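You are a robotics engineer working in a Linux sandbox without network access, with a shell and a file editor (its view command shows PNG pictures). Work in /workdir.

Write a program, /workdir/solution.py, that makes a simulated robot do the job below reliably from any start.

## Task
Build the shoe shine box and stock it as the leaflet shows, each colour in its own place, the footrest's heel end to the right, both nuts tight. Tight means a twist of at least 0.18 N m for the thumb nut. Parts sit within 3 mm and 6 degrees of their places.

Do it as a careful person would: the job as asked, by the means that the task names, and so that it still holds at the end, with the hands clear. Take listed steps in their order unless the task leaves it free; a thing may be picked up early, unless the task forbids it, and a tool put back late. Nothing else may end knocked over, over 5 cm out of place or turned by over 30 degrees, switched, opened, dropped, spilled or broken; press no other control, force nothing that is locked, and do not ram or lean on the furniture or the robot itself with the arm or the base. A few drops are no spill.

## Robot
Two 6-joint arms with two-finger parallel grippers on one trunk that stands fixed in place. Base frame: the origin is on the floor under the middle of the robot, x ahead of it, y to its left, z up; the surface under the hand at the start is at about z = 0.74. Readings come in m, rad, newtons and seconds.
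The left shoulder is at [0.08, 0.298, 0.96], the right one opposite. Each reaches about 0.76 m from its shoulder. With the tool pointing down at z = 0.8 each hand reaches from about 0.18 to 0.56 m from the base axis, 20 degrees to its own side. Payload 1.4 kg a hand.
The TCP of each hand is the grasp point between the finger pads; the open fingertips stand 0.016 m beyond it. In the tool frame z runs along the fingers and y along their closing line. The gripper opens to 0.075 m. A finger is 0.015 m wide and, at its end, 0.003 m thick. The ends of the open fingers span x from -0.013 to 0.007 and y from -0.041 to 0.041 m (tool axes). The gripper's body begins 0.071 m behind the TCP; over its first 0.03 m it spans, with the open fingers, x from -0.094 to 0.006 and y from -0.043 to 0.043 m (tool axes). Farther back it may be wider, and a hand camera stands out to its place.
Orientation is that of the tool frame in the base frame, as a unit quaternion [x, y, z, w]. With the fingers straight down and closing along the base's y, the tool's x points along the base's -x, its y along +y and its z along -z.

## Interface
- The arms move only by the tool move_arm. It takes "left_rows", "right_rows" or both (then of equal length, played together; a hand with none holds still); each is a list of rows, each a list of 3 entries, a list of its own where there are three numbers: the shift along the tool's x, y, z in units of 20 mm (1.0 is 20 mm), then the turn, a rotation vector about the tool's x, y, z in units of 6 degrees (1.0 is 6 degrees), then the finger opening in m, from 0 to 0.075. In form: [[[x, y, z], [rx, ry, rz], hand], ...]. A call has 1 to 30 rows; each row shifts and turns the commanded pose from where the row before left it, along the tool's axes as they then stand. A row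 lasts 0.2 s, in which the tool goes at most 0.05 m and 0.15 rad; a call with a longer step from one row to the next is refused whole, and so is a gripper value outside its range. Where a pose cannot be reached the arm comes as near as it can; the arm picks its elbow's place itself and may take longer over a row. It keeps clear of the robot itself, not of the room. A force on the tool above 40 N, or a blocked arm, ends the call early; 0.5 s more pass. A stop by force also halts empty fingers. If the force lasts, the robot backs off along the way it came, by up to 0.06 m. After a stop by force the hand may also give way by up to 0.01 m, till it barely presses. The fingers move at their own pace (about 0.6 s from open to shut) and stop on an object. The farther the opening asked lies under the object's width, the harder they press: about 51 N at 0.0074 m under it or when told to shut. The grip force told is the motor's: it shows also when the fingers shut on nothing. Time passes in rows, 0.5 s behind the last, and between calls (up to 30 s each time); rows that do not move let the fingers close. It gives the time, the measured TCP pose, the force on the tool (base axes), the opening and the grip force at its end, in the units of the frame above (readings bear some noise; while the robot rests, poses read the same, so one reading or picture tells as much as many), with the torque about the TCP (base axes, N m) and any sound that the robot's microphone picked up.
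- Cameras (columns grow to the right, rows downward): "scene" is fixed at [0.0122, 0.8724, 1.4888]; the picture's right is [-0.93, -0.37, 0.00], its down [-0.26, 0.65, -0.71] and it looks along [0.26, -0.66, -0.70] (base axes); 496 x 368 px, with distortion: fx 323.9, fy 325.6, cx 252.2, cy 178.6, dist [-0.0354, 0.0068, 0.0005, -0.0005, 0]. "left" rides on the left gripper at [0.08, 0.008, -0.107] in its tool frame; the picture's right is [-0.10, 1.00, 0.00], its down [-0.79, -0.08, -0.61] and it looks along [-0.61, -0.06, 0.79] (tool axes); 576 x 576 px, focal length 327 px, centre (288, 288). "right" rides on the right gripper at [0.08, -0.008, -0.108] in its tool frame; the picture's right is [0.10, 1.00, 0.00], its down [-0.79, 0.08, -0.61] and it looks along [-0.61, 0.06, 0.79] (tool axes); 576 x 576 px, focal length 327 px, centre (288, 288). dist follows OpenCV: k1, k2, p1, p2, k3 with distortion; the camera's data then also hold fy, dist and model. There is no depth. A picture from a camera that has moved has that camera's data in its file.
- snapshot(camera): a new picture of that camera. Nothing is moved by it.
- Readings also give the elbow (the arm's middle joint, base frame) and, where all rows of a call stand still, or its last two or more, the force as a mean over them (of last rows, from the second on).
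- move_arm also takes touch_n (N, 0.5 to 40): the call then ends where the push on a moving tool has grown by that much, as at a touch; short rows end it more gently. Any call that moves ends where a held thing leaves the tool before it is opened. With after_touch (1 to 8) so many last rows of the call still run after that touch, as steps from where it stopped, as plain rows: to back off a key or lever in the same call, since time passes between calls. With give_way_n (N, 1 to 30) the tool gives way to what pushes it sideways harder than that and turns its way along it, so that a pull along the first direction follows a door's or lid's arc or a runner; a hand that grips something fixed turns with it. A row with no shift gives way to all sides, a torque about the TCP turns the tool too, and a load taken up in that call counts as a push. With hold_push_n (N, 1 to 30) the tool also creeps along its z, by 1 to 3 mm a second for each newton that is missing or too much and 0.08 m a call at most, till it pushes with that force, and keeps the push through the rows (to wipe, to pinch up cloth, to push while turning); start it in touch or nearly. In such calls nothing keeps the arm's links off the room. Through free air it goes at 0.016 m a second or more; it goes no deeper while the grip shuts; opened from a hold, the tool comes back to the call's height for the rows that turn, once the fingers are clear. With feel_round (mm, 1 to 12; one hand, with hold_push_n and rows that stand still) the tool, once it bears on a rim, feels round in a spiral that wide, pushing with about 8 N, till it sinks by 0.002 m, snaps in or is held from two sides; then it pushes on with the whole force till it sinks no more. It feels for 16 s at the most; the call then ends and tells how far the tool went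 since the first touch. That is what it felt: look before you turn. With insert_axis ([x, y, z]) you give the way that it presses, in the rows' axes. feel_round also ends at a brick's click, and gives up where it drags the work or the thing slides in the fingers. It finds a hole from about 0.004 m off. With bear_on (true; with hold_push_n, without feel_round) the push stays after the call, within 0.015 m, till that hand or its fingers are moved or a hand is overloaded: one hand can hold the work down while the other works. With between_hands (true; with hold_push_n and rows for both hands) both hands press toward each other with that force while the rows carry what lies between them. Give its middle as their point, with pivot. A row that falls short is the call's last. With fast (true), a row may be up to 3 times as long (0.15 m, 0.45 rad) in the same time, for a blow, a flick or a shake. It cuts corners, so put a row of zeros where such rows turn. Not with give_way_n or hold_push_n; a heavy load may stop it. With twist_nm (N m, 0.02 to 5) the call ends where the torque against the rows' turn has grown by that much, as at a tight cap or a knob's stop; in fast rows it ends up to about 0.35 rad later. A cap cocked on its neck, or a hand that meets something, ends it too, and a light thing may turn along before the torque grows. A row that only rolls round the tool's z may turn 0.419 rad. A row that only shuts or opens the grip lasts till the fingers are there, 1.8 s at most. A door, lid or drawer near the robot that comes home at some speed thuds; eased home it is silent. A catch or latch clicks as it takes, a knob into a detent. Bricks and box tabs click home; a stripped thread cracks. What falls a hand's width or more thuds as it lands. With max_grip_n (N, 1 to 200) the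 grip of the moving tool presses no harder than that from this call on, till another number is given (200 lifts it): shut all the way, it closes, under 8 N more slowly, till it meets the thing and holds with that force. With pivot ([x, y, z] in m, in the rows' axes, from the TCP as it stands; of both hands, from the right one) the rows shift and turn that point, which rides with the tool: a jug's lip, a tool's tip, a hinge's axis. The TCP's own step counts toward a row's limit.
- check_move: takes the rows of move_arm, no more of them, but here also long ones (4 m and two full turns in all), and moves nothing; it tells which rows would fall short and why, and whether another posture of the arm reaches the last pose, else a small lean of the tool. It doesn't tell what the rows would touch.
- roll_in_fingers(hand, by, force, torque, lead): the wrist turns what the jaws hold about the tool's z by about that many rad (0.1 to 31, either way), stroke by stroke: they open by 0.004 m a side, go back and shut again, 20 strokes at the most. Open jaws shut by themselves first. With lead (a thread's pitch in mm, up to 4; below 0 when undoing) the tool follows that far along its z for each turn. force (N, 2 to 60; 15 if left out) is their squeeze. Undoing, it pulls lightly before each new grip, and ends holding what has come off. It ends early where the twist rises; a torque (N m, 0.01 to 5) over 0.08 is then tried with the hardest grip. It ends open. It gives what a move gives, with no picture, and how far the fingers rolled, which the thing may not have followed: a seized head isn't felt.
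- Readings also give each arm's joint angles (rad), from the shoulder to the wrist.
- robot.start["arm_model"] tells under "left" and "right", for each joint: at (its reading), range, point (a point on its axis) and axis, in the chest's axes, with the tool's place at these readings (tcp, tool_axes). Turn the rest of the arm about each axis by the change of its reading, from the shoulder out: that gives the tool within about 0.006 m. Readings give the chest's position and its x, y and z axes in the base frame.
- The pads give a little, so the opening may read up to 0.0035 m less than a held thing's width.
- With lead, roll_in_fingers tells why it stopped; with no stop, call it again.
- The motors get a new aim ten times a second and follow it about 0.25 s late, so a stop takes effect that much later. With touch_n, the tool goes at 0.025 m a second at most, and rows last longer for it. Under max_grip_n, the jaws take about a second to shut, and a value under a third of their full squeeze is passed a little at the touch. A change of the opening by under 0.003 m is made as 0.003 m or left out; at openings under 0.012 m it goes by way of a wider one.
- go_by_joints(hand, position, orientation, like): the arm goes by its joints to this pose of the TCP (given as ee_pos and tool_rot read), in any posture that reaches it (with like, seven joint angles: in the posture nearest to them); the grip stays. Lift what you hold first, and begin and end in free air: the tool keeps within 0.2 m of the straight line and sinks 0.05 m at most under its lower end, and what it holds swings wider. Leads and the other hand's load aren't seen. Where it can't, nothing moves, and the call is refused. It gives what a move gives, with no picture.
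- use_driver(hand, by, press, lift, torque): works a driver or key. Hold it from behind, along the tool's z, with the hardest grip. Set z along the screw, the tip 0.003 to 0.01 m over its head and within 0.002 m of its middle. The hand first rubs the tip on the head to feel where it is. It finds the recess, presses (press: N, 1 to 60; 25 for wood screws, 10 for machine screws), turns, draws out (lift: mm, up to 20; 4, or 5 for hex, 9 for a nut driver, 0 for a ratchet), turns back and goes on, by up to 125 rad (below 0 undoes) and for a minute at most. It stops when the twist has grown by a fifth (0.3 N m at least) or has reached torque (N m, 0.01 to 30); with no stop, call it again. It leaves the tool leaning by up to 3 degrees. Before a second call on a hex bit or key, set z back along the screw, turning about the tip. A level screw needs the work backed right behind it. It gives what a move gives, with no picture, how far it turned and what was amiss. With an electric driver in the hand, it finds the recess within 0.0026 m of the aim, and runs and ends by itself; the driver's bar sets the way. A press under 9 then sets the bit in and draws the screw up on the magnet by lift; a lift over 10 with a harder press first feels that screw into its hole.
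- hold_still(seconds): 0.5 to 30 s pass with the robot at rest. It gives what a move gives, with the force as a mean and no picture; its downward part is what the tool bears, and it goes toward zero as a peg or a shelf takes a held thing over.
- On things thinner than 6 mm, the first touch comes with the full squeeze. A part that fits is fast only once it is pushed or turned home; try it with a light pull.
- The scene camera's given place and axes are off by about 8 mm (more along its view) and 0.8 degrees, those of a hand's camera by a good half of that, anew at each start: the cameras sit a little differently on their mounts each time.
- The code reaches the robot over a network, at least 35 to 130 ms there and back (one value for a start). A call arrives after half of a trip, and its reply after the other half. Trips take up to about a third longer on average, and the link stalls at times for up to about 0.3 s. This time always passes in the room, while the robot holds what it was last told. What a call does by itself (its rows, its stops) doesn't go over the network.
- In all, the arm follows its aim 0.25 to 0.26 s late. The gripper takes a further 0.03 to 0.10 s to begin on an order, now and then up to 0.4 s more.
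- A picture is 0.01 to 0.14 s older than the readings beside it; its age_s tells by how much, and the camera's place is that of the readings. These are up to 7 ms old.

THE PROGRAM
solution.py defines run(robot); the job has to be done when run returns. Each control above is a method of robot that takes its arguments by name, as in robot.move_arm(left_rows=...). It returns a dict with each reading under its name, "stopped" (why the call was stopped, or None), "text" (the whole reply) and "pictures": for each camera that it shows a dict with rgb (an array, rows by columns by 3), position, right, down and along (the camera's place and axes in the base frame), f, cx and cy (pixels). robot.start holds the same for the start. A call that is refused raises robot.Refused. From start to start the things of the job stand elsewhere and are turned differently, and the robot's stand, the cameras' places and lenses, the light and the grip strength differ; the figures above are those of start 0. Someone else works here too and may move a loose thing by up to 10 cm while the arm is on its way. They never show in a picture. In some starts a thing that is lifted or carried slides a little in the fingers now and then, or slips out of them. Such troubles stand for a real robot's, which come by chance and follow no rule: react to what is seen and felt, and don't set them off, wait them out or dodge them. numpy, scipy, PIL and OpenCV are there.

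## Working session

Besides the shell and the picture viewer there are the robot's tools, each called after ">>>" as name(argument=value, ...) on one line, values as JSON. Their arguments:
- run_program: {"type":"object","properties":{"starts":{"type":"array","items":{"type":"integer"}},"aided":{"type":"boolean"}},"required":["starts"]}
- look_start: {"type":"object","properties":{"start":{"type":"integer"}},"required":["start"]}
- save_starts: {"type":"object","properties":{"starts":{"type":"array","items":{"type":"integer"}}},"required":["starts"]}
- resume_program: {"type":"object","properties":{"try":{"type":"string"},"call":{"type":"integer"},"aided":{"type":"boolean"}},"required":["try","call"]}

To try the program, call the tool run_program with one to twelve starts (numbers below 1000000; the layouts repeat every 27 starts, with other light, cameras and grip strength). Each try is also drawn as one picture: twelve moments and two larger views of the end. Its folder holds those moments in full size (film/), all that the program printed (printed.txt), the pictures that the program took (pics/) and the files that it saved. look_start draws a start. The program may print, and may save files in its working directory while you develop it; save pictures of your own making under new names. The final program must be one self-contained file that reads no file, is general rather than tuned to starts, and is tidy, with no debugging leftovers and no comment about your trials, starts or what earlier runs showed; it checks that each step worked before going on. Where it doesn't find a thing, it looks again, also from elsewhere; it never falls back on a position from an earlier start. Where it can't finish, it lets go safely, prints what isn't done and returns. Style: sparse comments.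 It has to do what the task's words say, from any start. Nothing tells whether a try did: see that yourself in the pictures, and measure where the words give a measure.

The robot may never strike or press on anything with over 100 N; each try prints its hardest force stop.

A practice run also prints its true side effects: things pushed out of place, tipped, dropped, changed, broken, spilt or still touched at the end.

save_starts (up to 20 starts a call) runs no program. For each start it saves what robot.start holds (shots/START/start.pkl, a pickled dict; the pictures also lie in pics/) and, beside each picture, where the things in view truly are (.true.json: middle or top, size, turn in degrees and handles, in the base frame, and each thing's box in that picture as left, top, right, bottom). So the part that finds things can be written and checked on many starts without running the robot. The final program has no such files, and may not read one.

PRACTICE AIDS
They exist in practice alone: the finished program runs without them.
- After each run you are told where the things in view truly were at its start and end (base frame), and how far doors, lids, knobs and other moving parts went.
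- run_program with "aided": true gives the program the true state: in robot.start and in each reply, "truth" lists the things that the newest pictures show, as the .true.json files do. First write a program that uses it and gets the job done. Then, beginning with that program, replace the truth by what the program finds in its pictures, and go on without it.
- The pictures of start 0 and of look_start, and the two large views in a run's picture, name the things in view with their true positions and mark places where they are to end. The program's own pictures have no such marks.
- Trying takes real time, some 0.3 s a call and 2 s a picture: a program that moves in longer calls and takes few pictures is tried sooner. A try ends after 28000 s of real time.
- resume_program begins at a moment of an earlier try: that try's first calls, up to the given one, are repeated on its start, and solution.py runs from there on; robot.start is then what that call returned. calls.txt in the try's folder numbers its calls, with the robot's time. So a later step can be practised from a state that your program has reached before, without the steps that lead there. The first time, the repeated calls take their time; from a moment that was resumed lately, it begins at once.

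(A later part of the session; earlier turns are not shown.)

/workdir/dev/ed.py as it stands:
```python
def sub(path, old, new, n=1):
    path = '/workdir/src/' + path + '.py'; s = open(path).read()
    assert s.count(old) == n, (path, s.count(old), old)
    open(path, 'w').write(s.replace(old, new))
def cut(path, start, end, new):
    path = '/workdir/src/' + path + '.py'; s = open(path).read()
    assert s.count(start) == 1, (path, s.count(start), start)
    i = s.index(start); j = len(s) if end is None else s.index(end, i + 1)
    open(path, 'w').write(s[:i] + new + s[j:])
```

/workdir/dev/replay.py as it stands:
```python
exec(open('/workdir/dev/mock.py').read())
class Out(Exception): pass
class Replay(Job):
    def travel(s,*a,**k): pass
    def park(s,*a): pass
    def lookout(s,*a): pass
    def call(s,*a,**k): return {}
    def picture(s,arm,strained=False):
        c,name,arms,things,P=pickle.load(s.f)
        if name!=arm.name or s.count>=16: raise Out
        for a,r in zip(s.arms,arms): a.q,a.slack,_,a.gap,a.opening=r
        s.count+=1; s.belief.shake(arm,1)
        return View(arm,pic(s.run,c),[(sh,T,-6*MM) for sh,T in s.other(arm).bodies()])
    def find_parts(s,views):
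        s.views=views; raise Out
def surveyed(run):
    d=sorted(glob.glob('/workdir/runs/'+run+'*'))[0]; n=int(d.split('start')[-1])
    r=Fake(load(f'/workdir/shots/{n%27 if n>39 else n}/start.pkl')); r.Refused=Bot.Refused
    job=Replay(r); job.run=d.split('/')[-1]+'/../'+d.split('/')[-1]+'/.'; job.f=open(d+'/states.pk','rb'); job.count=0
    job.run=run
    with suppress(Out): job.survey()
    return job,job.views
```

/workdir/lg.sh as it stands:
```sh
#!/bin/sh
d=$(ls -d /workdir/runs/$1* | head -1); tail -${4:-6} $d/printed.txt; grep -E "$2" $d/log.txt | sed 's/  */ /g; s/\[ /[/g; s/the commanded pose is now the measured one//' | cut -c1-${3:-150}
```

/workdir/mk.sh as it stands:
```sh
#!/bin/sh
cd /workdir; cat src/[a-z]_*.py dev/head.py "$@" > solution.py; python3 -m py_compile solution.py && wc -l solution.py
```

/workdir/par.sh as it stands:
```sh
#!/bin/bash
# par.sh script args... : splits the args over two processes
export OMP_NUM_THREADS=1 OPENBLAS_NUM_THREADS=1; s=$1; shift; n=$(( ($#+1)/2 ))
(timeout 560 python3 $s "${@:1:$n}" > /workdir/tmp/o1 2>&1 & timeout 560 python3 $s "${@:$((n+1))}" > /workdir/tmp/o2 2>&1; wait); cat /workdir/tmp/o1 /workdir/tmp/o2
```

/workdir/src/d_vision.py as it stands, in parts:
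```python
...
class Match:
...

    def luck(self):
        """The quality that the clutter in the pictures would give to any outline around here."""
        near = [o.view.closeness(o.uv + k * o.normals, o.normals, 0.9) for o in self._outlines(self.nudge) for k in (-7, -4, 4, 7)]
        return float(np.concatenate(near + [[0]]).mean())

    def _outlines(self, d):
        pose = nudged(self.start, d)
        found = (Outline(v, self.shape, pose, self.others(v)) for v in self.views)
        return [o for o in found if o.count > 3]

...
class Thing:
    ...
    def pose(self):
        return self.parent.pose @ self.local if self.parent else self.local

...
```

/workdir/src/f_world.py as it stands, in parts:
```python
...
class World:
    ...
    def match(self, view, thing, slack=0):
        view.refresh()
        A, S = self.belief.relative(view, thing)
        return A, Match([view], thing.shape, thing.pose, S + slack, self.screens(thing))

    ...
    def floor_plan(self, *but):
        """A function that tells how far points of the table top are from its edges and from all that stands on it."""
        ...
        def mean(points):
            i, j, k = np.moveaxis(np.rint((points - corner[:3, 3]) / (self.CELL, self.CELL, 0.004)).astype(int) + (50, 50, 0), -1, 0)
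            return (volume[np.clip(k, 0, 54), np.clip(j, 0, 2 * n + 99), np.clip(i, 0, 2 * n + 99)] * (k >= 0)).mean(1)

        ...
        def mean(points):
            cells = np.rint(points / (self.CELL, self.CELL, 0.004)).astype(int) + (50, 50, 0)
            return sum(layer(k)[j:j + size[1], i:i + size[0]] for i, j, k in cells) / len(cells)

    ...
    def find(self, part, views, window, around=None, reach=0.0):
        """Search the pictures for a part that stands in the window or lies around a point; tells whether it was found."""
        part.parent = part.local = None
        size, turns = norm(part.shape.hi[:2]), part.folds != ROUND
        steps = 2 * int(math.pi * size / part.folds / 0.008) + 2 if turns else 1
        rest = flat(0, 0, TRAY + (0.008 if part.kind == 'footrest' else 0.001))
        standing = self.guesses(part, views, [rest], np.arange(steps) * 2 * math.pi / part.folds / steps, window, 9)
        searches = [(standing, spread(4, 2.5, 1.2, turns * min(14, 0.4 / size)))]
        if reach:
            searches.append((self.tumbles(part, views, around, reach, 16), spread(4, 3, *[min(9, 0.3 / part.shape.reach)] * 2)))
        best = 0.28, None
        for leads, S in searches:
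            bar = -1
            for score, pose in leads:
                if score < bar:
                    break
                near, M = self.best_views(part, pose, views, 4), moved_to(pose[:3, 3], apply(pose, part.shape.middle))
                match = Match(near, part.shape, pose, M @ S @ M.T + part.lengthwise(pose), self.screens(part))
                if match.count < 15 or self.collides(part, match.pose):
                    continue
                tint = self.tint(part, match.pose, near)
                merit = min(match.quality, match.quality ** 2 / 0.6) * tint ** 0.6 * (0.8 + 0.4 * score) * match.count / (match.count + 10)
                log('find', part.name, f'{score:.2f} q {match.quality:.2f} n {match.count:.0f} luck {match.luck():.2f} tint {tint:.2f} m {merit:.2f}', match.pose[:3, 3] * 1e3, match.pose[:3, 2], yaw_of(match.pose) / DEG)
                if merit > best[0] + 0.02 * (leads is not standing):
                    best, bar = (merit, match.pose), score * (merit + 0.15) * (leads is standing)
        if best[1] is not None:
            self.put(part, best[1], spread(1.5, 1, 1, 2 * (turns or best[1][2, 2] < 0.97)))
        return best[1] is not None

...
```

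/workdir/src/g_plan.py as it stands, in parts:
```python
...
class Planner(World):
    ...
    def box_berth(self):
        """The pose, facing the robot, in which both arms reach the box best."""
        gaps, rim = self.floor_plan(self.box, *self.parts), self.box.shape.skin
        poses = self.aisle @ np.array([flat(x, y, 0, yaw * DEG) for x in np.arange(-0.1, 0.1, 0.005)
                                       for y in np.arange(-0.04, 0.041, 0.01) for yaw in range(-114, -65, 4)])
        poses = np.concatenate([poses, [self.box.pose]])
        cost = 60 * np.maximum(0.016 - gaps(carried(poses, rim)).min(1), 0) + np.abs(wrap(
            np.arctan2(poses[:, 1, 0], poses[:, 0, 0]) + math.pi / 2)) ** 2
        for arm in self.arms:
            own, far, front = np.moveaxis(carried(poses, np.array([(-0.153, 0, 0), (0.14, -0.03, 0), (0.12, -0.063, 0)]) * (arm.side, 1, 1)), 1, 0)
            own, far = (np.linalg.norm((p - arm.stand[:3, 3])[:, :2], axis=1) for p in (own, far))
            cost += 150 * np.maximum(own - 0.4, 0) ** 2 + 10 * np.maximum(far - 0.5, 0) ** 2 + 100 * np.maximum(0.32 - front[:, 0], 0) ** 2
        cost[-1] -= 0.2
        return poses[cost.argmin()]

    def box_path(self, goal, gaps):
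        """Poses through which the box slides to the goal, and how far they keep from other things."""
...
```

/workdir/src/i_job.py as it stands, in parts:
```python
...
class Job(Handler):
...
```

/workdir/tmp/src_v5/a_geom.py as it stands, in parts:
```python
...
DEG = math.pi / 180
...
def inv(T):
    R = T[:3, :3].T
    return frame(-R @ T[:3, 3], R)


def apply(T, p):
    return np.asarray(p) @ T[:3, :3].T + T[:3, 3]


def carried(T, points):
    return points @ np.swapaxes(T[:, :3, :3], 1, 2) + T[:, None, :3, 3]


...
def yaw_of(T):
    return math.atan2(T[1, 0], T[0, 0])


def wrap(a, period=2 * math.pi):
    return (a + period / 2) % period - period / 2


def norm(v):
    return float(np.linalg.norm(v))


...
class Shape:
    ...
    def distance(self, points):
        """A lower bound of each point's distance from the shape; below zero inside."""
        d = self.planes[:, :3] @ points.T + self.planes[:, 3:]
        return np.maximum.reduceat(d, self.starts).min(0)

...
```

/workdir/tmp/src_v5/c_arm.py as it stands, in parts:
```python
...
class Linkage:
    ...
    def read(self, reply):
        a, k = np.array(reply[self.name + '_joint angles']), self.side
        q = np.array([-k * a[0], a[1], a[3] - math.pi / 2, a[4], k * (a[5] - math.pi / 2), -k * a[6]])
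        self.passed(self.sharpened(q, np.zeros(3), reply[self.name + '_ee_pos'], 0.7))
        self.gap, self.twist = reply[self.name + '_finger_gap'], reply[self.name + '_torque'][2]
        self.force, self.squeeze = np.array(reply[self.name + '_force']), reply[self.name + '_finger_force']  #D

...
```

```bash
cd /workdir && export OMP_NUM_THREADS=1 OPENBLAS_NUM_THREADS=1 && cat > tmp/e.py <<'E'
exec(open('/workdir/dev/ed.py').read())
cut('d_vision','    def luck','    def _outlines','')
sub('f_world',"luck {match.luck():.2f} tint","tint")
sub('f_world','''match.count / (match.count + 10)
''','''match.count / (match.count + 10)
                # The leaflet's print is easily taken for a part in front of it.
                merit *= min(1, 0.5 + 6 * self.leaflet.shape.distance(apply(inv(self.leaflet.pose) @ match.pose, part.shape.skin)).mean())
''')
sub('g_plan','''        cost = 60 * np.maximum(0.016 - gaps(carried(poses, rim)).min(1), 0) + np.abs(wrap(
            np.arctan2(poses[:, 1, 0], poses[:, 0, 0]) + math.pi / 2)) ** 2
''','''        free, askew = gaps(carried(poses, rim)).min(1), wrap(np.arctan2(poses[:, 1, 0], poses[:, 0, 0]) + math.pi / 2)
        cost = 60 * np.maximum(0.016 - free, 0) + 20 * (free < 0.007) + askew ** 2
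''')
E
python3 tmp/e.py; cat > tmp/t6.py <<'E'
exec(open('/workdir/dev/replay.py').read())
VERBOSE=False
def log(*a): pass
for r in sys.argv[1:]:
    job,views=surveyed(r); Job.find_parts(job,views); job.surveyed=True
    g=job.box_berth(); gaps=job.floor_plan(job.box); path,least=job.box_path(g,gaps)
    print(r,[p.name for p in job.parts if p.local is None],'from',(job.box.pose[:2,3]*1e3).round(),round(yaw_of(job.box.pose)/DEG),'to',(g[:2,3]*1e3).round(),round(yaw_of(g)/DEG),'free',gaps(apply(g,job.box.shape.skin)).min()*1e3,'start',gaps(apply(job.box.pose,job.box.shape.skin)).min()*1e3,'path',round(least*1e3),len(path),'aisle',round(norm(job.trays[0].pose[:3,3]-job.trays[1].pose[:3,3])*1e3-261))
E
./par.sh tmp/t6.py 027_start{6,8,10,13,15,16,17,19,20,21,22,24} 024_start{0,4,5,11} 020_start{3,14,18} 021_start{1,2}
```

```text
027_start6 [] from [473.   0.] -77 to [388.  -6.] -88 free 16.0 start 19.9876 path 16 12 aisle 403
027_start8 [] from [468.  12.] -7 to [426. -11.] -95 free 16.0 start 0.0 path 15 35 aisle 428
027_start10 [] from [425.   1.] -4 to [383.   4.] -90 free 16.0 start 16.7876 path 16 33 aisle 418
027_start13 [] from [457.   5.] -89 to [381.  -1.] -90 free 35.150402 start 32.787598 path 32 11 aisle 408
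027_start15 [] from [481. -12.] 166 to [415. -16.] -93 free 16.0 start 8.0 path 15 40 aisle 419
027_start16 [] from [495.  23.] -93 to [383.  24.] -90 free 16.0 start 24.0 path 16 15 aisle 400
027_start17 [] from [471.  55.] -82 to [405.  27.] -86 free 16.0 start 28.787601 path 16 10 aisle 430
027_start19 [] from [409. -81.] 25 to [380. -37.] -91 free 20.000002 start 16.0 path 16 43 aisle 434
027_start20 [] from [566. 112.] -71 to [482.  63.] -86 free 16.0 start 47.1504 path 16 12 aisle 434
027_start21 [] from [477. -32.] 0 to [413. -16.] -95 free 16.0 start 30.3628 path 16 35 aisle 433
027_start22 [] from [400.  31.] 26 to [383.  -2.] -92 free 28.787601 start 20.000002 path 20 43 aisle 416
027_start24 [] from [493. 124.] -85 to [386.  91.] -86 free 16.0 start 32.0 path 16 15 aisle 422
024_start0 [] from [358. 209.] -73 to [351. 193.] -96 free 16.0 start 28.0 path 16 10 aisle 404
024_start4 [] from [569.  59.] -85 to [437.  38.] -94 free 16.0 start 32.0 path 16 18 aisle 403
024_start5 [] from [488. -29.] -82 to [395.  -3.] -90 free 16.0 start 20.000002 path 16 13 aisle 418
024_start11 [] from [465. 185.] -78 to [414. 161.] -100 free 16.0 start 26.362799 path 16 10 aisle 401
Traceback (most recent call last):
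  File "/workdir/tmp/t6.py", line 5, in <module>
    job,views=surveyed(r); Job.find_parts(job,views); job.surveyed=True
              ~~~~~~~~^^^
  File "<string>", line 19, in surveyed
FileNotFoundError: [Errno 2] No such file or directory: '/workdir/runs/020_start3/states.pk'
```

```bash
cd /workdir && export OMP_NUM_THREADS=1 OPENBLAS_NUM_THREADS=1 && cat dev/full.py && timeout 500 python3 dev/mock.py 027_start22 2>&1 | tail -5 && ./mk.sh dev/full.py; df -h /workdir | tail -1; du -sh runs
```

```text
_run = run
def run(robot):
    watchdog(9000)
    _run(Spy(robot)); print(CALLS[0], 'calls', f'{time.time() - T0:.0f}s')
027_start22
stroke left 19 0.0
stroke right 19 0.0
509 calls 886 s 24 cpu
2728 solution.py
/dev/vda        252G  4.8G   77G   6% /
3.0G	runs
```

>>> run_program(starts=[54,59,60,62,65,67,71,73,74,75,76,78])

```text
start 54: the program ran to its end; ended at 1297 s after 405 calls; force stops 0; side effects: none; picture: runs/028_start54/film.png
truly, at the start (base frame, m): shine box middle [0.364, 0.207, 0.76], turned -73.0 degrees; long divider middle [0.256, 0.623, 0.761], turned -164.0 degrees; short divider middle [0.196, 0.559, 0.761], turned -74.0 degrees; upright middle [0.311, 0.54, 0.814], turned -74.0 degrees; short divider middle [0.34, 0.6, 0.761], turned -74.0 degrees; upright middle [0.392, 0.563, 0.814], turned -74.0 degrees; footrest middle [0.303, 0.454, 0.767], turned 16.0 degrees; cream jar middle [0.354, -0.172, 0.767], turned -118.0 degrees; cream jar middle [0.296, -0.029, 0.767], turned 8.0 degrees; cream jar middle [0.368, -0.241, 0.767], turned -68.0 degrees; cream jar middle [0.316, -0.082, 0.767], turned -162.0 degrees; dauber middle [0.291, -0.201, 0.785], turned 102.0 degrees; dauber middle [0.271, -0.103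, 0.785], turned 102.0 degrees; shine brush middle [0.473, -0.117, 0.768], turned 40.0 degrees; shine brush middle [0.452, -0.206, 0.768], turned 12.0 degrees; shine brush middle [0.4, -0.023, 0.768], turned 2.0 degrees
truly, at the end (base frame, m): shine box middle [0.358, 0.193, 0.76], turned -95.0 degrees; long divider middle [0.388, 0.19, 0.765], turned 85.0 degrees; short divider middle [0.384, 0.146, 0.765], turned -95.0 degrees; upright middle [0.311, 0.539, 0.814], turned -74.0 degrees; short divider middle [0.392, 0.234, 0.765], turned -95.0 degrees; upright middle [0.393, 0.562, 0.814], turned -74.0 degrees; footrest middle [0.304, 0.454, 0.767], turned 16.0 degrees; cream jar middle [0.354, -0.172, 0.767], turned -118.0 degrees; cream jar middle [0.296, -0.029, 0.767], turned 8.0 degrees; cream jar middle [0.368, -0.241, 0.767], turned -68.0 degrees; cream jar middle [0.316, -0.082, 0.767], turned -162.0 degrees; dauber middle [0.291, -0.201, 0.785], turned 102.0 degrees; dauber middle [0.271, -0.103, 0.785], turned 102.0 degrees; shine brush middle [0.366, 0.28, 0.773], turned 85.0 degrees; shine brush middle [0.358, 0.192, 0.773], turned 85.0 degrees; shine brush middle [0.35, 0.104, 0.773], turned -95.0 degrees
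Stopped: fitting the blue carton failed again and again.
Not done: blue carton, flask, green carton, black jar, brown jar, oxblood jar, neutral jar, black dauber, natural dauber, upright, upright, footrest, nut, nut.
405 calls 2124s

start 59: the program ran to its end; ended at 1820 s after 856 calls; force stops 0; side effects: none; picture: runs/028_start59/film.png
truly, at the start (base frame, m): shine box middle [0.482, -0.023, 0.76], turned -81.0 degrees; long divider middle [0.379, 0.417, 0.761], turned -169.0 degrees; short divider middle [0.314, 0.359, 0.761], turned -79.0 degrees; upright middle [0.426, 0.329, 0.814], turned -79.0 degrees; short divider middle [0.461, 0.387, 0.761], turned -79.0 degrees; upright middle [0.51, 0.345, 0.814], turned -79.0 degrees; footrest middle [0.412, 0.245, 0.767], turned 11.0 degrees; cream jar middle [0.421, -0.396, 0.767], turned -123.0 degrees; cream jar middle [0.404, -0.257, 0.767], turned -98.0 degrees; cream jar middle [0.43, -0.465, 0.767], turned -73.0 degrees; cream jar middle [0.413, -0.327, 0.767], turned -48.0 degrees; dauber middle [0.357, -0.419, 0.785], turned 97.0 degrees; dauber middle [0.348, -0.259, 0.783], turned -133.0 degrees; shine brush middle [0.594, -0.334, 0.768], turned -106.0 degrees; shine brush middle [0.516, -0.437, 0.768], turned 7.0 degrees; shine brush middle [0.494, -0.263, 0.768], turned 7.0 degrees
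truly, at the end (base frame, m): shine box middle [0.386, 0.006, 0.76], turned -89.0 degrees; short divider middle [0.416, -0.039, 0.765], turned -89.0 degrees; upright middle [0.387, -0.147, 0.819], turned -90.0 degrees; short divider middle [0.415, 0.05, 0.765], turned -89.0 degrees; upright middle [0.384, 0.159, 0.819], turned -90.0 degrees; footrest middle [0.386, 0.007, 0.875], turned -89.0 degrees; cream jar middle [0.323, 0.081, 0.785], turned -132.0 degrees; cream jar middle [0.323, 0.03, 0.785], turned -166.0 degrees; cream jar middle [0.323, -0.02, 0.785], turned -142.0 degrees; cream jar middle [0.323, -0.07, 0.785], turned -116.0 degrees; dauber middle [0.32, 0.124, 0.791], turned 29.0 degrees; dauber middle [0.324, -0.115, 0.791], turned -21.0 degrees; shine brush middle [0.384, 0.096, 0.773], turned -89.0 degrees; shine brush middle [0.384, 0.005, 0.773], turned 90.0 degrees; shine brush middle [0.386, -0.084, 0.773], turned 90.0 degrees; lace box middle [0.445, 0.095, 0.781], turned -89.0 degrees
The box is built and stocked, and both nuts are tight.
856 calls 3316s

start 60: the program ran to its end; ended at 1964 s after 884 calls; force stops 0; side effects: none; picture: runs/028_start60/film.png
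truly, at the start (base frame, m): shine box middle [0.465, -0.005, 0.76], turned -78.0 degrees; long divider middle [0.334, 0.414, 0.761], turned -167.0 degrees; short divider middle [0.271, 0.354, 0.761], turned -77.0 degrees; upright middle [0.385, 0.329, 0.814], turned -77.0 degrees; short divider middle [0.417, 0.388, 0.761], turned -77.0 degrees; upright middle [0.468, 0.348, 0.814], turned -77.0 degrees; footrest middle [0.374, 0.244, 0.767], turned 13.0 degrees; cream jar middle [0.445, -0.379, 0.767], turned -117.0 degrees; cream jar middle [0.339, -0.262, 0.767], turned -3.0 degrees; cream jar middle [0.461, -0.447, 0.767], turned -67.0 degrees; cream jar middle [0.416, -0.29, 0.767], turned -152.0 degrees; dauber middle [0.384, -0.409, 0.785], turned 103.0 degrees; dauber middle [0.377, -0.354, 0.783], turned -108.0 degrees; shine brush middle [0.511, -0.321, 0.768], turned 123.0 degrees; shine brush middle [0.544, -0.41, 0.768], turned 13.0 degrees; shine brush middle [0.504, -0.239, 0.768], turned 13.0 degrees
truly, at the end (base frame, m): shine box middle [0.38, -0.013, 0.76], turned -90.0 degrees; long divider middle [0.41, -0.013, 0.765], turned 91.0 degrees; short divider middle [0.41, -0.058, 0.765], turned 90.0 degrees; upright middle [0.381, -0.166, 0.819], turned -91.0 degrees; short divider middle [0.409, 0.031, 0.765], turned -90.0 degrees; upright middle [0.379, 0.139, 0.819], turned -90.0 degrees; footrest middle [0.38, -0.013, 0.875], turned -89.0 degrees; cream jar middle [0.316, 0.06, 0.785], turned -70.0 degrees; cream jar middle [0.317, 0.012, 0.785], turned 74.0 degrees; cream jar middle [0.316, -0.038, 0.785], turned -20.0 degrees; cream jar middle [0.317, -0.089, 0.785], turned -105.0 degrees; dauber middle [0.317, 0.106, 0.791], turned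 60.0 degrees; dauber middle [0.317, -0.133, 0.791], turned -121.0 degrees; shine brush middle [0.378, 0.076, 0.773], turned -90.0 degrees; shine brush middle [0.38, -0.013, 0.773], turned 90.0 degrees; shine brush middle [0.379, -0.102, 0.773], turned 90.0 degrees
The box is built and stocked, and both nuts are tight.
884 calls 3616s

start 62: the program ran to its end; ended at 1540 s after 721 calls; force stops 0; side effects: none; picture: runs/028_start62/film.png
truly, at the start (base frame, m): shine box middle [0.481, 0.002, 0.76], turned -8.0 degrees; long divider middle [0.584, 0.408, 0.761], turned 172.0 degrees; short divider middle [0.504, 0.374, 0.761], turned -98.0 degrees; upright middle [0.601, 0.31, 0.814], turned -98.0 degrees; short divider middle [0.652, 0.353, 0.761], turned -98.0 degrees; upright middle [0.685, 0.298, 0.814], turned -98.0 degrees; footrest middle [0.56, 0.235, 0.767], turned -8.0 degrees; cream jar middle [0.349, -0.383, 0.767], turned -142.0 degrees; cream jar middle [0.379, -0.247, 0.767], turned -117.0 degrees; cream jar middle [0.335, -0.452, 0.767], turned -92.0 degrees; cream jar middle [0.35, -0.312, 0.767], turned 128.0 degrees; dauber middle [0.281, -0.384, 0.785], turned 78.0 degrees; dauber middle [0.304, -0.245, 0.783], turned -147.0 degrees; shine brush middle [0.444, -0.368, 0.768], turned -12.0 degrees; shine brush middle [0.425, -0.454, 0.768], turned -12.0 degrees; shine brush middle [0.463, -0.282, 0.768], turned -12.0 degrees
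truly, at the end (base frame, m): shine box middle [0.432, -0.008, 0.76], turned -93.0 degrees; long divider middle [0.657, -0.06, 0.78], turned 179.0 degrees; upright middle [0.601, 0.309, 0.814], turned -98.0 degrees; upright middle [0.685, 0.297, 0.814], turned -98.0 degrees; footrest middle [0.56, 0.234, 0.767], turned -8.0 degrees; cream jar middle [0.349, -0.383, 0.767], turned -142.0 degrees; cream jar middle [0.379, -0.247, 0.767], turned -117.0 degrees; cream jar middle [0.335, -0.452, 0.767], turned -92.0 degrees; cream jar middle [0.35, -0.312, 0.767], turned 128.0 degrees; dauber middle [0.281, -0.384, 0.785], turned 78.0 degrees; dauber middle [0.304, -0.245, 0.783], turned -147.0 degrees; shine brush middle [0.444, -0.368, 0.768], turned -12.0 degrees; shine brush middle [0.425, -0.454, 0.768], turned -12.0 degrees; shine brush middle [0.463, -0.282, 0.768], turned -12.0 degrees; lace box middle [0.714, -0.377, 0.772], turned -53.0 degrees; wipes box middle [0.569, -0.305, 0.776], turned -12.0 degrees
Stopped: fitting the long divider failed again and again.
Not done: long divider, short divider, short divider, black brush, brown brush, natural brush, blue carton, flask, green carton, black jar, brown jar, oxblood jar, neutral jar, black dauber, natural dauber, upright, upright, footrest, nut, nut.
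721 calls 2361s

start 65: the program ran to its end; ended at 757 s after 377 calls; force stops 0; side effects: sb laces on the floor; picture: runs/028_start65/film.png
truly, at the start (base frame, m): shine box middle [0.465, 0.189, 0.76], turned -78.0 degrees; long divider middle [0.326, 0.599, 0.761], turned -163.0 degrees; short divider middle [0.268, 0.534, 0.761], turned -73.0 degrees; upright middle [0.383, 0.517, 0.814], turned -73.0 degrees; short divider middle [0.411, 0.578, 0.761], turned -73.0 degrees; upright middle [0.464, 0.542, 0.814], turned -73.0 degrees; footrest middle [0.378, 0.432, 0.767], turned 17.0 degrees; cream jar middle [0.442, -0.191, 0.767], turned -117.0 degrees; cream jar middle [0.374, -0.064, 0.767], turned -171.0 degrees; cream jar middle [0.457, -0.259, 0.767], turned -67.0 degrees; cream jar middle [0.427, -0.122, 0.767], turned -42.0 degrees; dauber middle [0.38, -0.22, 0.785], turned 103.0 degrees; dauber middle [0.358, -0.122, 0.785], turned 103.0 degrees; shine brush middle [0.521, -0.137, 0.768], turned 13.0 degrees; shine brush middle [0.54, -0.223, 0.768], turned 13.0 degrees; shine brush middle [0.502, -0.051, 0.768], turned 13.0 degrees
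truly, at the end (base frame, m): shine box middle [0.395, 0.169, 0.76], turned -92.0 degrees; long divider middle [0.425, 0.167, 0.765], turned 88.0 degrees; short divider middle [0.423, 0.123, 0.765], turned -92.0 degrees; upright middle [0.383, 0.516, 0.814], turned -73.0 degrees; short divider middle [0.427, 0.212, 0.765], turned -92.0 degrees; upright middle [0.465, 0.542, 0.814], turned -73.0 degrees; footrest middle [0.378, 0.431, 0.767], turned 17.0 degrees; cream jar middle [0.442, -0.191, 0.767], turned -117.0 degrees; cream jar middle [0.374, -0.064, 0.767], turned -171.0 degrees; cream jar middle [0.457, -0.259, 0.767], turned -67.0 degrees; cream jar middle [0.427, -0.122, 0.767], turned -42.0 degrees; dauber middle [0.38, -0.22, 0.785], turned 103.0 degrees; dauber middle [0.358, -0.122, 0.785], turned 103.0 degrees; shine brush middle [0.397, 0.256, 0.773], turned 88.0 degrees; shine brush middle [0.396, 0.17, 0.773], turned 88.0 degrees; shine brush middle [0.391, 0.079, 0.773], turned 88.0 degrees
Stopped: fitting the blue carton failed again and again.
Not done: blue carton, flask, green carton, black jar, brown jar, oxblood jar, neutral jar, black dauber, natural dauber, upright, upright, footrest, nut, nut.
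377 calls 1132s

start 67: the program ran to its end; ended at 2722 s after 1242 calls; force stops 0; side effects: none; picture: runs/028_start67/film.png
truly, at the start (base frame, m): shine box middle [0.464, -0.005, 0.76], turned -91.0 degrees; long divider middle [0.334, 0.413, 0.761], turned -171.0 degrees; short divider middle [0.267, 0.358, 0.761], turned -81.0 degrees; upright middle [0.378, 0.324, 0.814], turned -81.0 degrees; short divider middle [0.415, 0.38, 0.761], turned -81.0 degrees; upright middle [0.462, 0.336, 0.814], turned -81.0 degrees; footrest middle [0.36, 0.24, 0.767], turned 9.0 degrees; cream jar middle [0.355, -0.391, 0.767], turned -125.0 degrees; cream jar middle [0.307, -0.243, 0.767], turned -18.0 degrees; cream jar middle [0.361, -0.46, 0.767], turned -75.0 degrees; cream jar middle [0.348, -0.321, 0.767], turned -50.0 degrees; dauber middle [0.289, -0.412, 0.785], turned 95.0 degrees; dauber middle [0.287, -0.348, 0.783], turned 166.0 degrees; shine brush middle [0.44, -0.348, 0.768], turned 5.0 degrees; shine brush middle [0.448, -0.435, 0.768], turned 5.0 degrees; shine brush middle [0.432, -0.26, 0.768], turned 5.0 degrees
truly, at the end (base frame, m): shine box middle [0.386, -0.008, 0.76], turned -91.0 degrees; long divider middle [0.415, -0.009, 0.765], turned 89.0 degrees; short divider middle [0.416, 0.035, 0.765], turned 89.0 degrees; upright middle [0.382, -0.161, 0.819], turned -93.0 degrees; short divider middle [0.415, -0.054, 0.765], turned 89.0 degrees; upright middle [0.39, 0.144, 0.819], turned -92.0 degrees; footrest middle [0.386, -0.007, 0.875], turned -91.0 degrees; cream jar middle [0.326, 0.068, 0.785], turned -47.0 degrees; cream jar middle [0.324, 0.019, 0.785], turned 64.0 degrees; cream jar middle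 [0.323, -0.032, 0.785], turned 6.0 degrees; cream jar middle [0.322, -0.082, 0.785], turned 2.0 degrees; dauber middle [0.325, 0.113, 0.791], turned 27.0 degrees; dauber middle [0.32, -0.126, 0.791], turned 97.0 degrees; shine brush middle [0.387, 0.079, 0.773], turned 88.0 degrees; shine brush middle [0.386, -0.01, 0.773], turned 89.0 degrees; shine brush middle [0.384, -0.098, 0.773], turned 89.0 degrees
The box is built and stocked, and both nuts are tight.
1242 calls 4774s

start 71: the program ran to its end; ended at 2229 s after 1035 calls; force stops 0; side effects: none; picture: runs/028_start71/film.png
truly, at the start (base frame, m): shine box middle [0.474, 0.047, 0.76], turned -83.0 degrees; long divider middle [0.371, 0.489, 0.761], turned -169.0 degrees; short divider middle [0.306, 0.43, 0.761], turned -79.0 degrees; upright middle [0.419, 0.402, 0.814], turned -79.0 degrees; short divider middle [0.453, 0.46, 0.761], turned -79.0 degrees; upright middle [0.502, 0.419, 0.814], turned -79.0 degrees; footrest middle [0.405, 0.318, 0.767], turned 11.0 degrees; cream jar middle [0.457, -0.334, 0.767], turned -119.0 degrees; cream jar middle [0.387, -0.204, 0.767], turned -31.0 degrees; cream jar middle [0.47, -0.403, 0.767], turned -69.0 degrees; cream jar middle [0.378, -0.313, 0.767], turned -4.0 degrees; dauber middle [0.394, -0.361, 0.785], turned 101.0 degrees; dauber middle [0.443, -0.191, 0.783], turned 159.0 degrees; shine brush middle [0.538, -0.283, 0.768], turned 11.0 degrees; shine brush middle [0.554, -0.37, 0.768], turned 11.0 degrees; shine brush middle [0.522, -0.197, 0.768], turned 11.0 degrees
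truly, at the end (base frame, m): shine box middle [0.395, 0.015, 0.76], turned -84.0 degrees; long divider middle [0.425, 0.018, 0.765], turned 96.0 degrees; short divider middle [0.43, -0.026, 0.765], turned -84.0 degrees; upright middle [0.412, -0.137, 0.82], turned 95.0 degrees; short divider middle [0.42, 0.062, 0.765], turned -84.0 degrees; upright middle [0.378, 0.167, 0.819], turned -85.0 degrees; footrest middle [0.396, 0.016, 0.875], turned -84.0 degrees; cream jar middle [0.325, 0.083, 0.785], turned -155.0 degrees; cream jar middle [0.33, 0.034, 0.785], turned -83.0 degrees; cream jar middle [0.335, -0.016, 0.785], turned -135.0 degrees; cream jar middle [0.341, -0.067, 0.785], turned -99.0 degrees; dauber middle [0.32, 0.127, 0.791], turned 6.0 degrees; dauber middle [0.346, -0.11, 0.791], turned -145.0 degrees; shine brush middle [0.385, 0.104, 0.773], turned 97.0 degrees; shine brush middle [0.395, 0.015, 0.773], turned 96.0 degrees; shine brush middle [0.404, -0.073, 0.773], turned 96.0 degrees
The box is built and stocked, and both nuts are tight.
1035 calls 3872s

start 73: the program ran to its end; ended at 783 s after 364 calls; force stops 0; side effects: none; picture: runs/028_start73/film.png
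truly, at the start (base frame, m): shine box middle [0.419, -0.089, 0.76], turned 24.0 degrees; long divider middle [0.465, 0.359, 0.761], turned 173.0 degrees; short divider middle [0.386, 0.323, 0.761], turned -97.0 degrees; upright middle [0.446, 0.263, 0.812], turned -22.0 degrees; short divider middle [0.534, 0.306, 0.761], turned -97.0 degrees; upright middle [0.568, 0.251, 0.814], turned -97.0 degrees; footrest middle [0.444, 0.185, 0.767], turned -7.0 degrees; cream jar middle [0.322, -0.46, 0.767], turned -135.0 degrees; cream jar middle [0.299, -0.32, 0.767], turned -171.0 degrees; cream jar middle [0.316, -0.53, 0.767], turned -85.0 degrees; cream jar middle [0.328, -0.39, 0.767], turned -60.0 degrees; dauber middle [0.254, -0.469, 0.785], turned 85.0 degrees; dauber middle [0.262, -0.37, 0.785], turned 85.0 degrees; shine brush middle [0.425, -0.431, 0.768], turned -123.0 degrees; shine brush middle [0.406, -0.52, 0.768], turned -5.0 degrees; shine brush middle [0.421, -0.345, 0.768], turned -5.0 degrees
truly, at the end (base frame, m): shine box middle [0.399, -0.046, 0.76], turned -91.0 degrees; long divider middle [0.429, -0.047, 0.765], turned 89.0 degrees; short divider middle [0.52, -0.117, 0.742], turned -5.0 degrees; upright middle [0.446, 0.262, 0.812], turned -22.0 degrees; short divider middle [0.428, -0.091, 0.765], turned -91.0 degrees; upright middle [0.568, 0.251, 0.814], turned -97.0 degrees; footrest middle [0.444, 0.185, 0.767], turned -7.0 degrees; cream jar middle [0.322, -0.46, 0.767], turned -135.0 degrees; cream jar middle [0.299, -0.32, 0.767], turned -171.0 degrees; cream jar middle [0.316, -0.53, 0.767], turned -85.0 degrees; cream jar middle [0.328, -0.39, 0.767], turned -60.0 degrees; dauber middle [0.254, -0.469, 0.785], turned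 85.0 degrees; dauber middle [0.262, -0.37, 0.785], turned 85.0 degrees; shine brush middle [0.425, -0.431, 0.768], turned -123.0 degrees; shine brush middle [0.406, -0.52, 0.768], turned -5.0 degrees; shine brush middle [0.421, -0.345, 0.768], turned -5.0 degrees
Stopped: fitting the short divider failed again and again.
Not done: short divider, black brush, brown brush, natural brush, blue carton, flask, green carton, black jar, brown jar, oxblood jar, neutral jar, black dauber, natural dauber, upright, upright, footrest, nut, nut.
364 calls 1202s

start 74: the program ran to its end; ended at 1711 s after 843 calls; force stops 0; side effects: none; picture: runs/028_start74/film.png
truly, at the start (base frame, m): shine box middle [0.563, 0.105, 0.76], turned -72.0 degrees; long divider middle [0.44, 0.529, 0.761], turned -169.0 degrees; short divider middle [0.375, 0.47, 0.761], turned -79.0 degrees; upright middle [0.488, 0.441, 0.814], turned -79.0 degrees; short divider middle [0.522, 0.499, 0.761], turned -79.0 degrees; upright middle [0.571, 0.458, 0.814], turned -79.0 degrees; footrest middle [0.474, 0.357, 0.767], turned 11.0 degrees; cream jar middle [0.546, -0.296, 0.767], turned -118.0 degrees; cream jar middle [0.474, -0.161, 0.767], turned 46.0 degrees; cream jar middle [0.56, -0.365, 0.767], turned -68.0 degrees; cream jar middle [0.532, -0.228, 0.767], turned -43.0 degrees; dauber middle [0.483, -0.324, 0.785], turned 102.0 degrees; dauber middle [0.459, -0.265, 0.783], turned 53.0 degrees; shine brush middle [0.626, -0.244, 0.768], turned 12.0 degrees; shine brush middle [0.644, -0.33, 0.768], turned 12.0 degrees; shine brush middle [0.608, -0.158, 0.768], turned 12.0 degrees
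truly, at the end (base frame, m): shine box middle [0.481, 0.059, 0.76], turned -81.0 degrees; upright middle [0.504, -0.093, 0.82], turned 98.0 degrees; upright middle [0.457, 0.21, 0.819], turned -82.0 degrees; footrest middle [0.481, 0.059, 0.875], turned -81.0 degrees; cream jar middle [0.407, 0.124, 0.785], turned -91.0 degrees; cream jar middle [0.415, 0.074, 0.785], turned -107.0 degrees; cream jar middle [0.423, 0.025, 0.785], turned 124.0 degrees; cream jar middle [0.431, -0.025, 0.785], turned 164.0 degrees; dauber middle [0.401, 0.167, 0.791], turned 129.0 degrees; dauber middle [0.437, -0.068, 0.791], turned 80.0 degrees; shine brush middle [0.467, 0.147, 0.773], turned 99.0 degrees; shine brush middle [0.48, 0.058, 0.773], turned 100.0 degrees; shine brush middle [0.493, -0.03, 0.773], turned 99.0 degrees; lace box middle [0.526, 0.158, 0.781], turned -81.0 degrees; wipes box middle [0.554, -0.019, 0.781], turned -81.0 degrees; cleaner flask middle [0.54, 0.069, 0.79], turned -81.0 degrees
Stopped: fitting the nut failed again and again.
Not done: nut.
843 calls 2908s

start 75: the program ran to its end; ended at 2025 s after 933 calls; force stops 0; side effects: none; picture: runs/028_start75/film.png
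truly, at the start (base frame, m): shine box middle [0.47, -0.027, 0.76], turned 1.0 degrees; long divider middle [0.546, 0.398, 0.761], turned 165.0 degrees; short divider middle [0.462, 0.374, 0.761], turned -105.0 degrees; upright middle [0.55, 0.298, 0.814], turned -105.0 degrees; short divider middle [0.607, 0.335, 0.761], turned -105.0 degrees; upright middle [0.632, 0.276, 0.814], turned -105.0 degrees; footrest middle [0.5, 0.229, 0.767], turned -15.0 degrees; cream jar middle [0.329, -0.405, 0.767], turned -139.0 degrees; cream jar middle [0.351, -0.267, 0.767], turned -114.0 degrees; cream jar middle [0.318, -0.474, 0.767], turned -89.0 degrees; cream jar middle [0.34, -0.336, 0.767], turned -64.0 degrees; dauber middle [0.26, -0.409, 0.785], turned 81.0 degrees; dauber middle [0.276, -0.31, 0.785], turned 81.0 degrees; shine brush middle [0.422, -0.384, 0.768], turned -9.0 degrees; shine brush middle [0.408, -0.471, 0.768], turned -9.0 degrees; shine brush middle [0.436, -0.317, 0.768], turned 160.0 degrees
truly, at the end (base frame, m): shine box middle [0.412, -0.009, 0.76], turned -93.0 degrees; long divider middle [0.442, -0.011, 0.765], turned 86.0 degrees; short divider middle [0.445, 0.033, 0.765], turned -93.0 degrees; upright middle [0.402, -0.162, 0.819], turned 85.0 degrees; short divider middle [0.439, -0.056, 0.765], turned -93.0 degrees; upright middle [0.421, 0.143, 0.819], turned -95.0 degrees; footrest middle [0.413, -0.009, 0.875], turned -93.0 degrees; cream jar middle [0.354, 0.069, 0.785], turned -161.0 degrees; cream jar middle [0.35, 0.019, 0.785], turned -165.0 degrees; cream jar middle [0.348, -0.03, 0.785], turned -140.0 degrees; cream jar middle [0.345, -0.079, 0.785], turned -116.0 degrees; dauber middle [0.356, 0.113, 0.791],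 turned -124.0 degrees; dauber middle [0.341, -0.124, 0.791], turned 29.0 degrees; shine brush middle [0.418, 0.08, 0.773], turned 87.0 degrees; shine brush middle [0.413, -0.009, 0.773], turned 86.0 degrees; shine brush middle [0.407, -0.099, 0.773], turned -93.0 degrees
The box is built and stocked, and both nuts are tight.
933 calls 3639s

start 76: the program ran to its end; ended at 638 s after 312 calls; force stops 0; side effects: none; picture: runs/028_start76/film.png
truly, at the start (base frame, m): shine box middle [0.398, 0.024, 0.76], turned 25.0 degrees; long divider middle [0.325, 0.428, 0.761], turned -171.0 degrees; short divider middle [0.258, 0.372, 0.761], turned -81.0 degrees; upright middle [0.343, 0.355, 0.812], turned 112.0 degrees; short divider middle [0.406, 0.396, 0.761], turned -81.0 degrees; upright middle [0.454, 0.353, 0.814], turned -81.0 degrees; footrest middle [0.353, 0.256, 0.767], turned 9.0 degrees; cream jar middle [0.395, -0.382, 0.767], turned -120.0 degrees; cream jar middle [0.328, -0.252, 0.767], turned -178.0 degrees; cream jar middle [0.407, -0.451, 0.767], turned -70.0 degrees; cream jar middle [0.383, -0.313, 0.767], turned -45.0 degrees; dauber middle [0.331, -0.408, 0.785], turned 100.0 degrees; dauber middle [0.553, -0.29, 0.783], turned -164.0 degrees; shine brush middle [0.477, -0.333, 0.768], turned 10.0 degrees; shine brush middle [0.492, -0.42, 0.768], turned 10.0 degrees; shine brush middle [0.462, -0.246, 0.768], turned 10.0 degrees
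truly, at the end (base frame, m): shine box middle [0.38, -0.012, 0.76], turned -92.0 degrees; long divider middle [0.411, -0.013, 0.765], turned 88.0 degrees; short divider middle [0.229, 0.04, 0.742], turned -1.0 degrees; upright middle [0.323, 0.494, 0.809], turned 149.0 degrees; short divider middle [0.409, -0.057, 0.765], turned -92.0 degrees; upright middle [0.454, 0.353, 0.814], turned -81.0 degrees; footrest middle [0.353, 0.256, 0.767], turned 9.0 degrees; cream jar middle [0.395, -0.382, 0.767], turned -120.0 degrees; cream jar middle [0.328, -0.252, 0.767], turned -178.0 degrees; cream jar middle [0.407, -0.451, 0.767], turned -70.0 degrees; cream jar middle [0.383, -0.313, 0.767], turned -45.0 degrees; dauber middle [0.331, -0.408, 0.785], turned 100.0 degrees; dauber middle [0.553, -0.29, 0.783], turned -164.0 degrees; shine brush middle [0.477, -0.333, 0.768], turned 10.0 degrees; shine brush middle [0.492, -0.42, 0.768], turned 10.0 degrees; shine brush middle [0.462, -0.246, 0.768], turned 10.0 degrees
Stopped: fitting the short divider failed again and again.
Not done: short divider, black brush, brown brush, natural brush, blue carton, flask, green carton, black jar, brown jar, oxblood jar, neutral jar, black dauber, natural dauber, upright, upright, footrest, nut, nut.
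312 calls 857s

start 78: the program ran to its end; ended at 1906 s after 893 calls; force stops 0; side effects: none; picture: runs/028_start78/film.png
truly, at the start (base frame, m): shine box middle [0.502, 0.121, 0.76], turned -85.0 degrees; long divider middle [0.363, 0.545, 0.761], turned -167.0 degrees; short divider middle [0.299, 0.484, 0.761], turned -77.0 degrees; upright middle [0.413, 0.459, 0.814], turned -77.0 degrees; short divider middle [0.446, 0.518, 0.761], turned -77.0 degrees; upright middle [0.496, 0.478, 0.814], turned -77.0 degrees; footrest middle [0.462, 0.402, 0.765], turned 14.0 degrees; cream jar middle [0.434, -0.271, 0.767], turned -121.0 degrees; cream jar middle [0.411, -0.133, 0.767], turned -96.0 degrees; cream jar middle [0.445, -0.341, 0.767], turned -71.0 degrees; cream jar middle [0.41, -0.2, 0.767], turned -100.0 degrees; dauber middle [0.37, -0.297, 0.785], turned 99.0 degrees; dauber middle [0.354, -0.198, 0.785], turned 99.0 degrees; shine brush middle [0.516, -0.223, 0.768], turned 9.0 degrees; shine brush middle [0.53, -0.31, 0.768], turned 9.0 degrees; shine brush middle [0.581, -0.129, 0.768], turned 49.0 degrees
truly, at the end (base frame, m): shine box middle [0.392, 0.086, 0.76], turned -88.0 degrees; upright middle [0.397, -0.067, 0.82], turned -89.0 degrees; upright middle [0.387, 0.239, 0.82], turned -89.0 degrees; footrest middle [0.393, 0.087, 0.875], turned -88.0 degrees; cream jar middle [0.327, 0.159, 0.785], turned 20.0 degrees; cream jar middle [0.329, 0.11, 0.785], turned -165.0 degrees; cream jar middle [0.331, 0.06, 0.785], turned -140.0 degrees; cream jar middle [0.332, 0.01, 0.785], turned -169.0 degrees; dauber middle [0.325, 0.202, 0.791], turned -150.0 degrees; dauber middle [0.332, -0.036,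 0.791], turned 29.0 degrees; shine brush middle [0.389, 0.175, 0.773], turned 92.0 degrees; shine brush middle [0.392, 0.086, 0.773], turned 92.0 degrees; lace box middle [0.449, 0.177, 0.781], turned 92.0 degrees; wipes box middle [0.455, -0.001, 0.781], turned 92.0 degrees; cleaner flask middle [0.451, 0.086, 0.79], turned 92.0 degrees; thumb nut middle [0.387, 0.239, 0.88], turned 170.0 degrees
The box is built and stocked, and both nuts are tight.
893 calls 3274s
```

```bash
cd /workdir; for s in 54 65; do echo "== $s"; ./lg.sh 028_start$s "PUSH|push|TROUBLE|PLAN.*carton|PLAN none|gripped|in hand|REFIT" 170 0 | awk '/PUSH|carton/{f=1} f' | head -40; done
```

```text
== 54
[251] TROUBLE fitting the blue carton the blue carton cannot be reached
[262] PLAN none
[262] PLAN none
[262] TROUBLE fitting the blue carton the blue carton cannot be reached
[272] PLAN none
[272] PLAN none
[272] TROUBLE fitting the blue carton the blue carton cannot be reached
[282] PLAN none
[282] PLAN none
[282] TROUBLE fitting the blue carton the blue carton cannot be reached
[292] PLAN none
[292] PLAN none
[292] TROUBLE fitting the blue carton the blue carton cannot be reached
[302] PLAN none
[302] PLAN none
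[302] TROUBLE fitting the blue carton the blue carton cannot be reached
[312] PLAN none
[312] PLAN none
[312] TROUBLE fitting the blue carton the blue carton cannot be reached
[322] PLAN none
[322] PLAN none
[322] TROUBLE fitting the blue carton the blue carton cannot be reached
[332] PLAN none
[332] PLAN none
[332] TROUBLE fitting the blue carton the blue carton cannot be reached
[342] PLAN none
[342] PLAN none
[342] TROUBLE fitting the blue carton the blue carton cannot be reached
[352] PLAN none
[352] PLAN none
[352] TROUBLE fitting the blue carton the blue carton cannot be reached
[362] PLAN none
[362] PLAN none
[362] TROUBLE fitting the blue carton the blue carton cannot be reached
[372] PLAN none
[372] PLAN none
[372] TROUBLE fitting the blue carton the blue carton cannot be reached
[382] PLAN none
[382] PLAN none
[382] TROUBLE fitting the blue carton the blue carton cannot be reached
== 65
[239] PUSH blue carton right [709.1 -157.7 767.6] [5.3 76.4 -40.7 3.7 22.5 28.1] [11.9 62.3 0. 0. -0. -427.4]
[242] at push [-1.8 -0.7 -1.9 -0. 10. -0.4] [729.1 -97.6 738.7] 90.7
[245] pushed [8.6 -11.7 0.1 3.3 11.1 -149. ]
[245] PLAN blue carton -0.3 right [-39.6 0. 46.5] 48.0 56.0 (12, -18) [540. 120. 740.] False
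[249] gripped 55.1 6.4 [1. 0.2 -0.4 2.9 -6.3 2.5]
[252] TROUBLE fitting the blue carton the blue carton was missed
[262] PLAN green carton 1.6 right [4.6 -0. 48.6] 48.0 35.0 (0, 0) [560. -140. 744.] False
[267] gripped 47.0 13.3 [0.3 -0.8 2.6 2.6 -3.2 -1.8]
[269] in hand [0.7 0.1 1.9 0.6 6.9 -3.3]
[276] PLAN blue carton 1.3 right [-29.3 0. 10.8] 48.0 120.0 (12, -18) [369.1 -115.4 976.2] True
[280] gripped 53.7 6.6 [2.5 0.7 3.2 2.7 -11.4 -0. ]
[283] TROUBLE fitting the blue carton the blue carton was missed
[293] PLAN blue carton -0.1 right [34.1 -0. 51.8] 48.0 62.0 (12, 0) [560. 120. 740.] False
[297] gripped 51.0 8.8 [1.1 0.5 2.9 3.4 -7.9 -0.6]
[299] TROUBLE fitting the blue carton the blue carton has shifted in the fingers
[301] PLAN blue carton 1.8 right [32.9 0. 54.5] 51.0 62.4 (0, 0) False False
[303] TROUBLE fitting the blue carton the blue carton has shifted in the fingers
[305] PLAN blue carton 1.8 right [32.9 0. 54.5] 51.0 62.4 (0, 0) False False
[309] REFIT blue carton q 0.26 -> 0.52 [-1.7 -21.7 -16.6 -369.3 18.5 3. ]
[322] REFIT blue carton q 0.23 -> 0.62 [0.3 -1.9 -9.7 -70.1 -15.5 -0.4]
[324] REFIT blue carton q 0.16 -> 0.72 [-0.9 -3.3 -7.4 -54.5 0.9 6.3]
[333] TROUBLE fitting the blue carton the blue carton has shifted in the fingers
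[336] PLAN blue carton 2.9 right [40. 2.9 77.8] 50.8 91.3 (0, 0) [478.5 140.7 847.6] True
[338] TROUBLE fitting the blue carton the blue carton has shifted in the fingers
[340] PLAN blue carton 2.9 right [40. 2.9 77.8] 50.8 91.3 (0, 0) [472.4 93.9 969.1] True
[342] TROUBLE fitting the blue carton the blue carton has shifted in the fingers
[344] PLAN blue carton 2.9 right [40. 2.9 77.8] 50.8 91.3 (0, 0) [418.7 93.6 896.1] True
[346] TROUBLE fitting the blue carton the blue carton has shifted in the fingers
[348] PLAN blue carton 2.9 right [40. 2.9 77.8] 50.8 91.3 (0, 0) [523. 43.9 841.2] True
[350] TROUBLE fitting the blue carton the blue carton has shifted in the fingers
[352] PLAN blue carton 2.9 right [40. 2.9 77.8] 50.8 91.3 (0, 0) [462.9 136.6 976.5] True
[354] TROUBLE fitting the blue carton the blue carton has shifted in the fingers
[356] PLAN blue carton 2.9 right [40. 2.9 77.8] 50.8 91.3 (0, 0) [510.3 5.6 947.3] True
[358] TROUBLE fitting the blue carton the blue carton has shifted in the fingers
[360] PLAN blue carton 2.9 right [40. 2.9 77.8] 50.8 91.3 (0, 0) [454. 70.3 850.9] True
[362] TROUBLE fitting the blue carton the blue carton has shifted in the fingers
[364] PLAN blue carton 2.8 right [40. 2.9 77.8] 50.8 91.3 (0, 0) [573.7 6.6 930.6] True
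[366] TROUBLE fitting the blue carton the blue carton has shifted in the fingers
[368] PLAN blue carton 1.8 right [40. 2.9 77.8] 50.8 91.3 (0, 0) [345. 152.3 898.1] True
[370] REFIT blue carton q 0.39 -> 0.54 [0.2 0.3 -3.1 -18. -5.5 -1.1]
```

```bash
cd /workdir && for s in 59 60 62 67 71 73 74 75 76 78; do echo "== $s"; ./lg.sh 028_start$s "TROUBLE|PUSH|pushed" 130 0 | awk '{k=$0; sub(/^\[[0-9]+\]/,"",k); if(k!=p) print; p=k}' | head -14; done
```

```text
== 59
[168] TROUBLE fitting the black brush the black brush cannot be put in as it is held
[275] PUSH blue carton right [696.3 -249.6 787.6] [10.8 72.3 -45.6 30.2 -9.4 -66.1] [18.4 -41.6 0. -0. -0. 305.3]
[281] pushed [0.7 7.9 0.1 -4.8 1.5 42.8]
== 60
[680] TROUBLE fitting the footrest the footrest does not go in
== 62
[360] TROUBLE fitting the long divider the long divider cannot be put in as it is held
[507] TROUBLE fitting the long divider the long divider was missed
[521] TROUBLE fitting the long divider the long divider is not where it was
[539] TROUBLE fitting the long divider the long divider was missed
[600] TROUBLE setting the short divider aside the short divider was missed
[628] TROUBLE fitting the long divider the long divider is not where it was
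[680] TROUBLE fitting the long divider the long divider cannot be reached
== 67
[125] TROUBLE fitting the short divider the short divider cannot be put in as it is held
[426] TROUBLE fitting the blue carton the right arm was stopped: stopped in row 6 (right hand): the held thing left the tool; 
[468] TROUBLE fitting the flask the right arm was stopped: stopped in row 5 (right hand): the held thing left the tool; 
[1006] TROUBLE fitting the nut the nut does not go in
[1089] TROUBLE fitting the nut the nut cannot be put in as it is held
[1201] TROUBLE fitting the black brush the black brush cannot be reached
== 71
[221] TROUBLE fitting the blue carton the blue carton has shifted in the fingers
[278] TROUBLE fitting the green carton the right arm was stopped: stopped in row 10 (right hand): the held thing left the tool; 
[589] TROUBLE fitting the blue carton the blue carton does not go in
[706] TROUBLE fitting the nut the left arm was stopped: stopped in row 6 (left hand): the held thing left the tool; 
[908] TROUBLE fitting the nut the nut does not go in
== 73
[119] TROUBLE fitting the short divider the short divider cannot be put in as it is held
[248] TROUBLE fitting the short divider the right arm was stopped: it fell short
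[255] TROUBLE fitting the short divider the short divider is not where it should be held
[265] TROUBLE fitting the short divider the short divider was missed
[300] TROUBLE fitting the short divider the short divider cannot be reached
== 74
[798] TROUBLE fitting the nut the nut does not go in
[814] TROUBLE fitting the nut the nut cannot be reached
== 75
[150] TROUBLE fitting the black brush the black brush cannot be put in as it is held
[222] TROUBLE fitting the black brush the black brush does not go in
[358] PUSH green carton right [654.8 -433.9 767.7] [-22.3 67. -21.4 -1.6 31.7 18.6] [28.8 35.3 0. -0. -0. -305.3]
[364] pushed [-1.5 -7.5 0. -4.7 -9.3 -21.4]
[828] TROUBLE fitting the nut the left arm was stopped: stopped in row 7 (left hand): the held thing left the tool; 
== 76
[179] TROUBLE fitting the short divider the short divider was missed
[189] TROUBLE fitting the short divider the short divider cannot be reached
== 78
[88] TROUBLE fitting the short divider the short divider cannot be put in as it is held
[104] TROUBLE fitting the short divider the short divider was missed
[168] TROUBLE fitting the black brush the black brush is not where it was
[202] TROUBLE fitting the black brush the box had moved
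[362] PUSH green carton right [692.9 -122.6 766.5] [17.6 68.2 -10.6 -28.6 7.2 -83.8] [40.5 -27.4 0. -0. -0. -691. ]
[368] pushed [-2.7 4.7 -0.1 7. -4.2 49.4]
[374] TROUBLE fitting the green carton the green carton was missed
```

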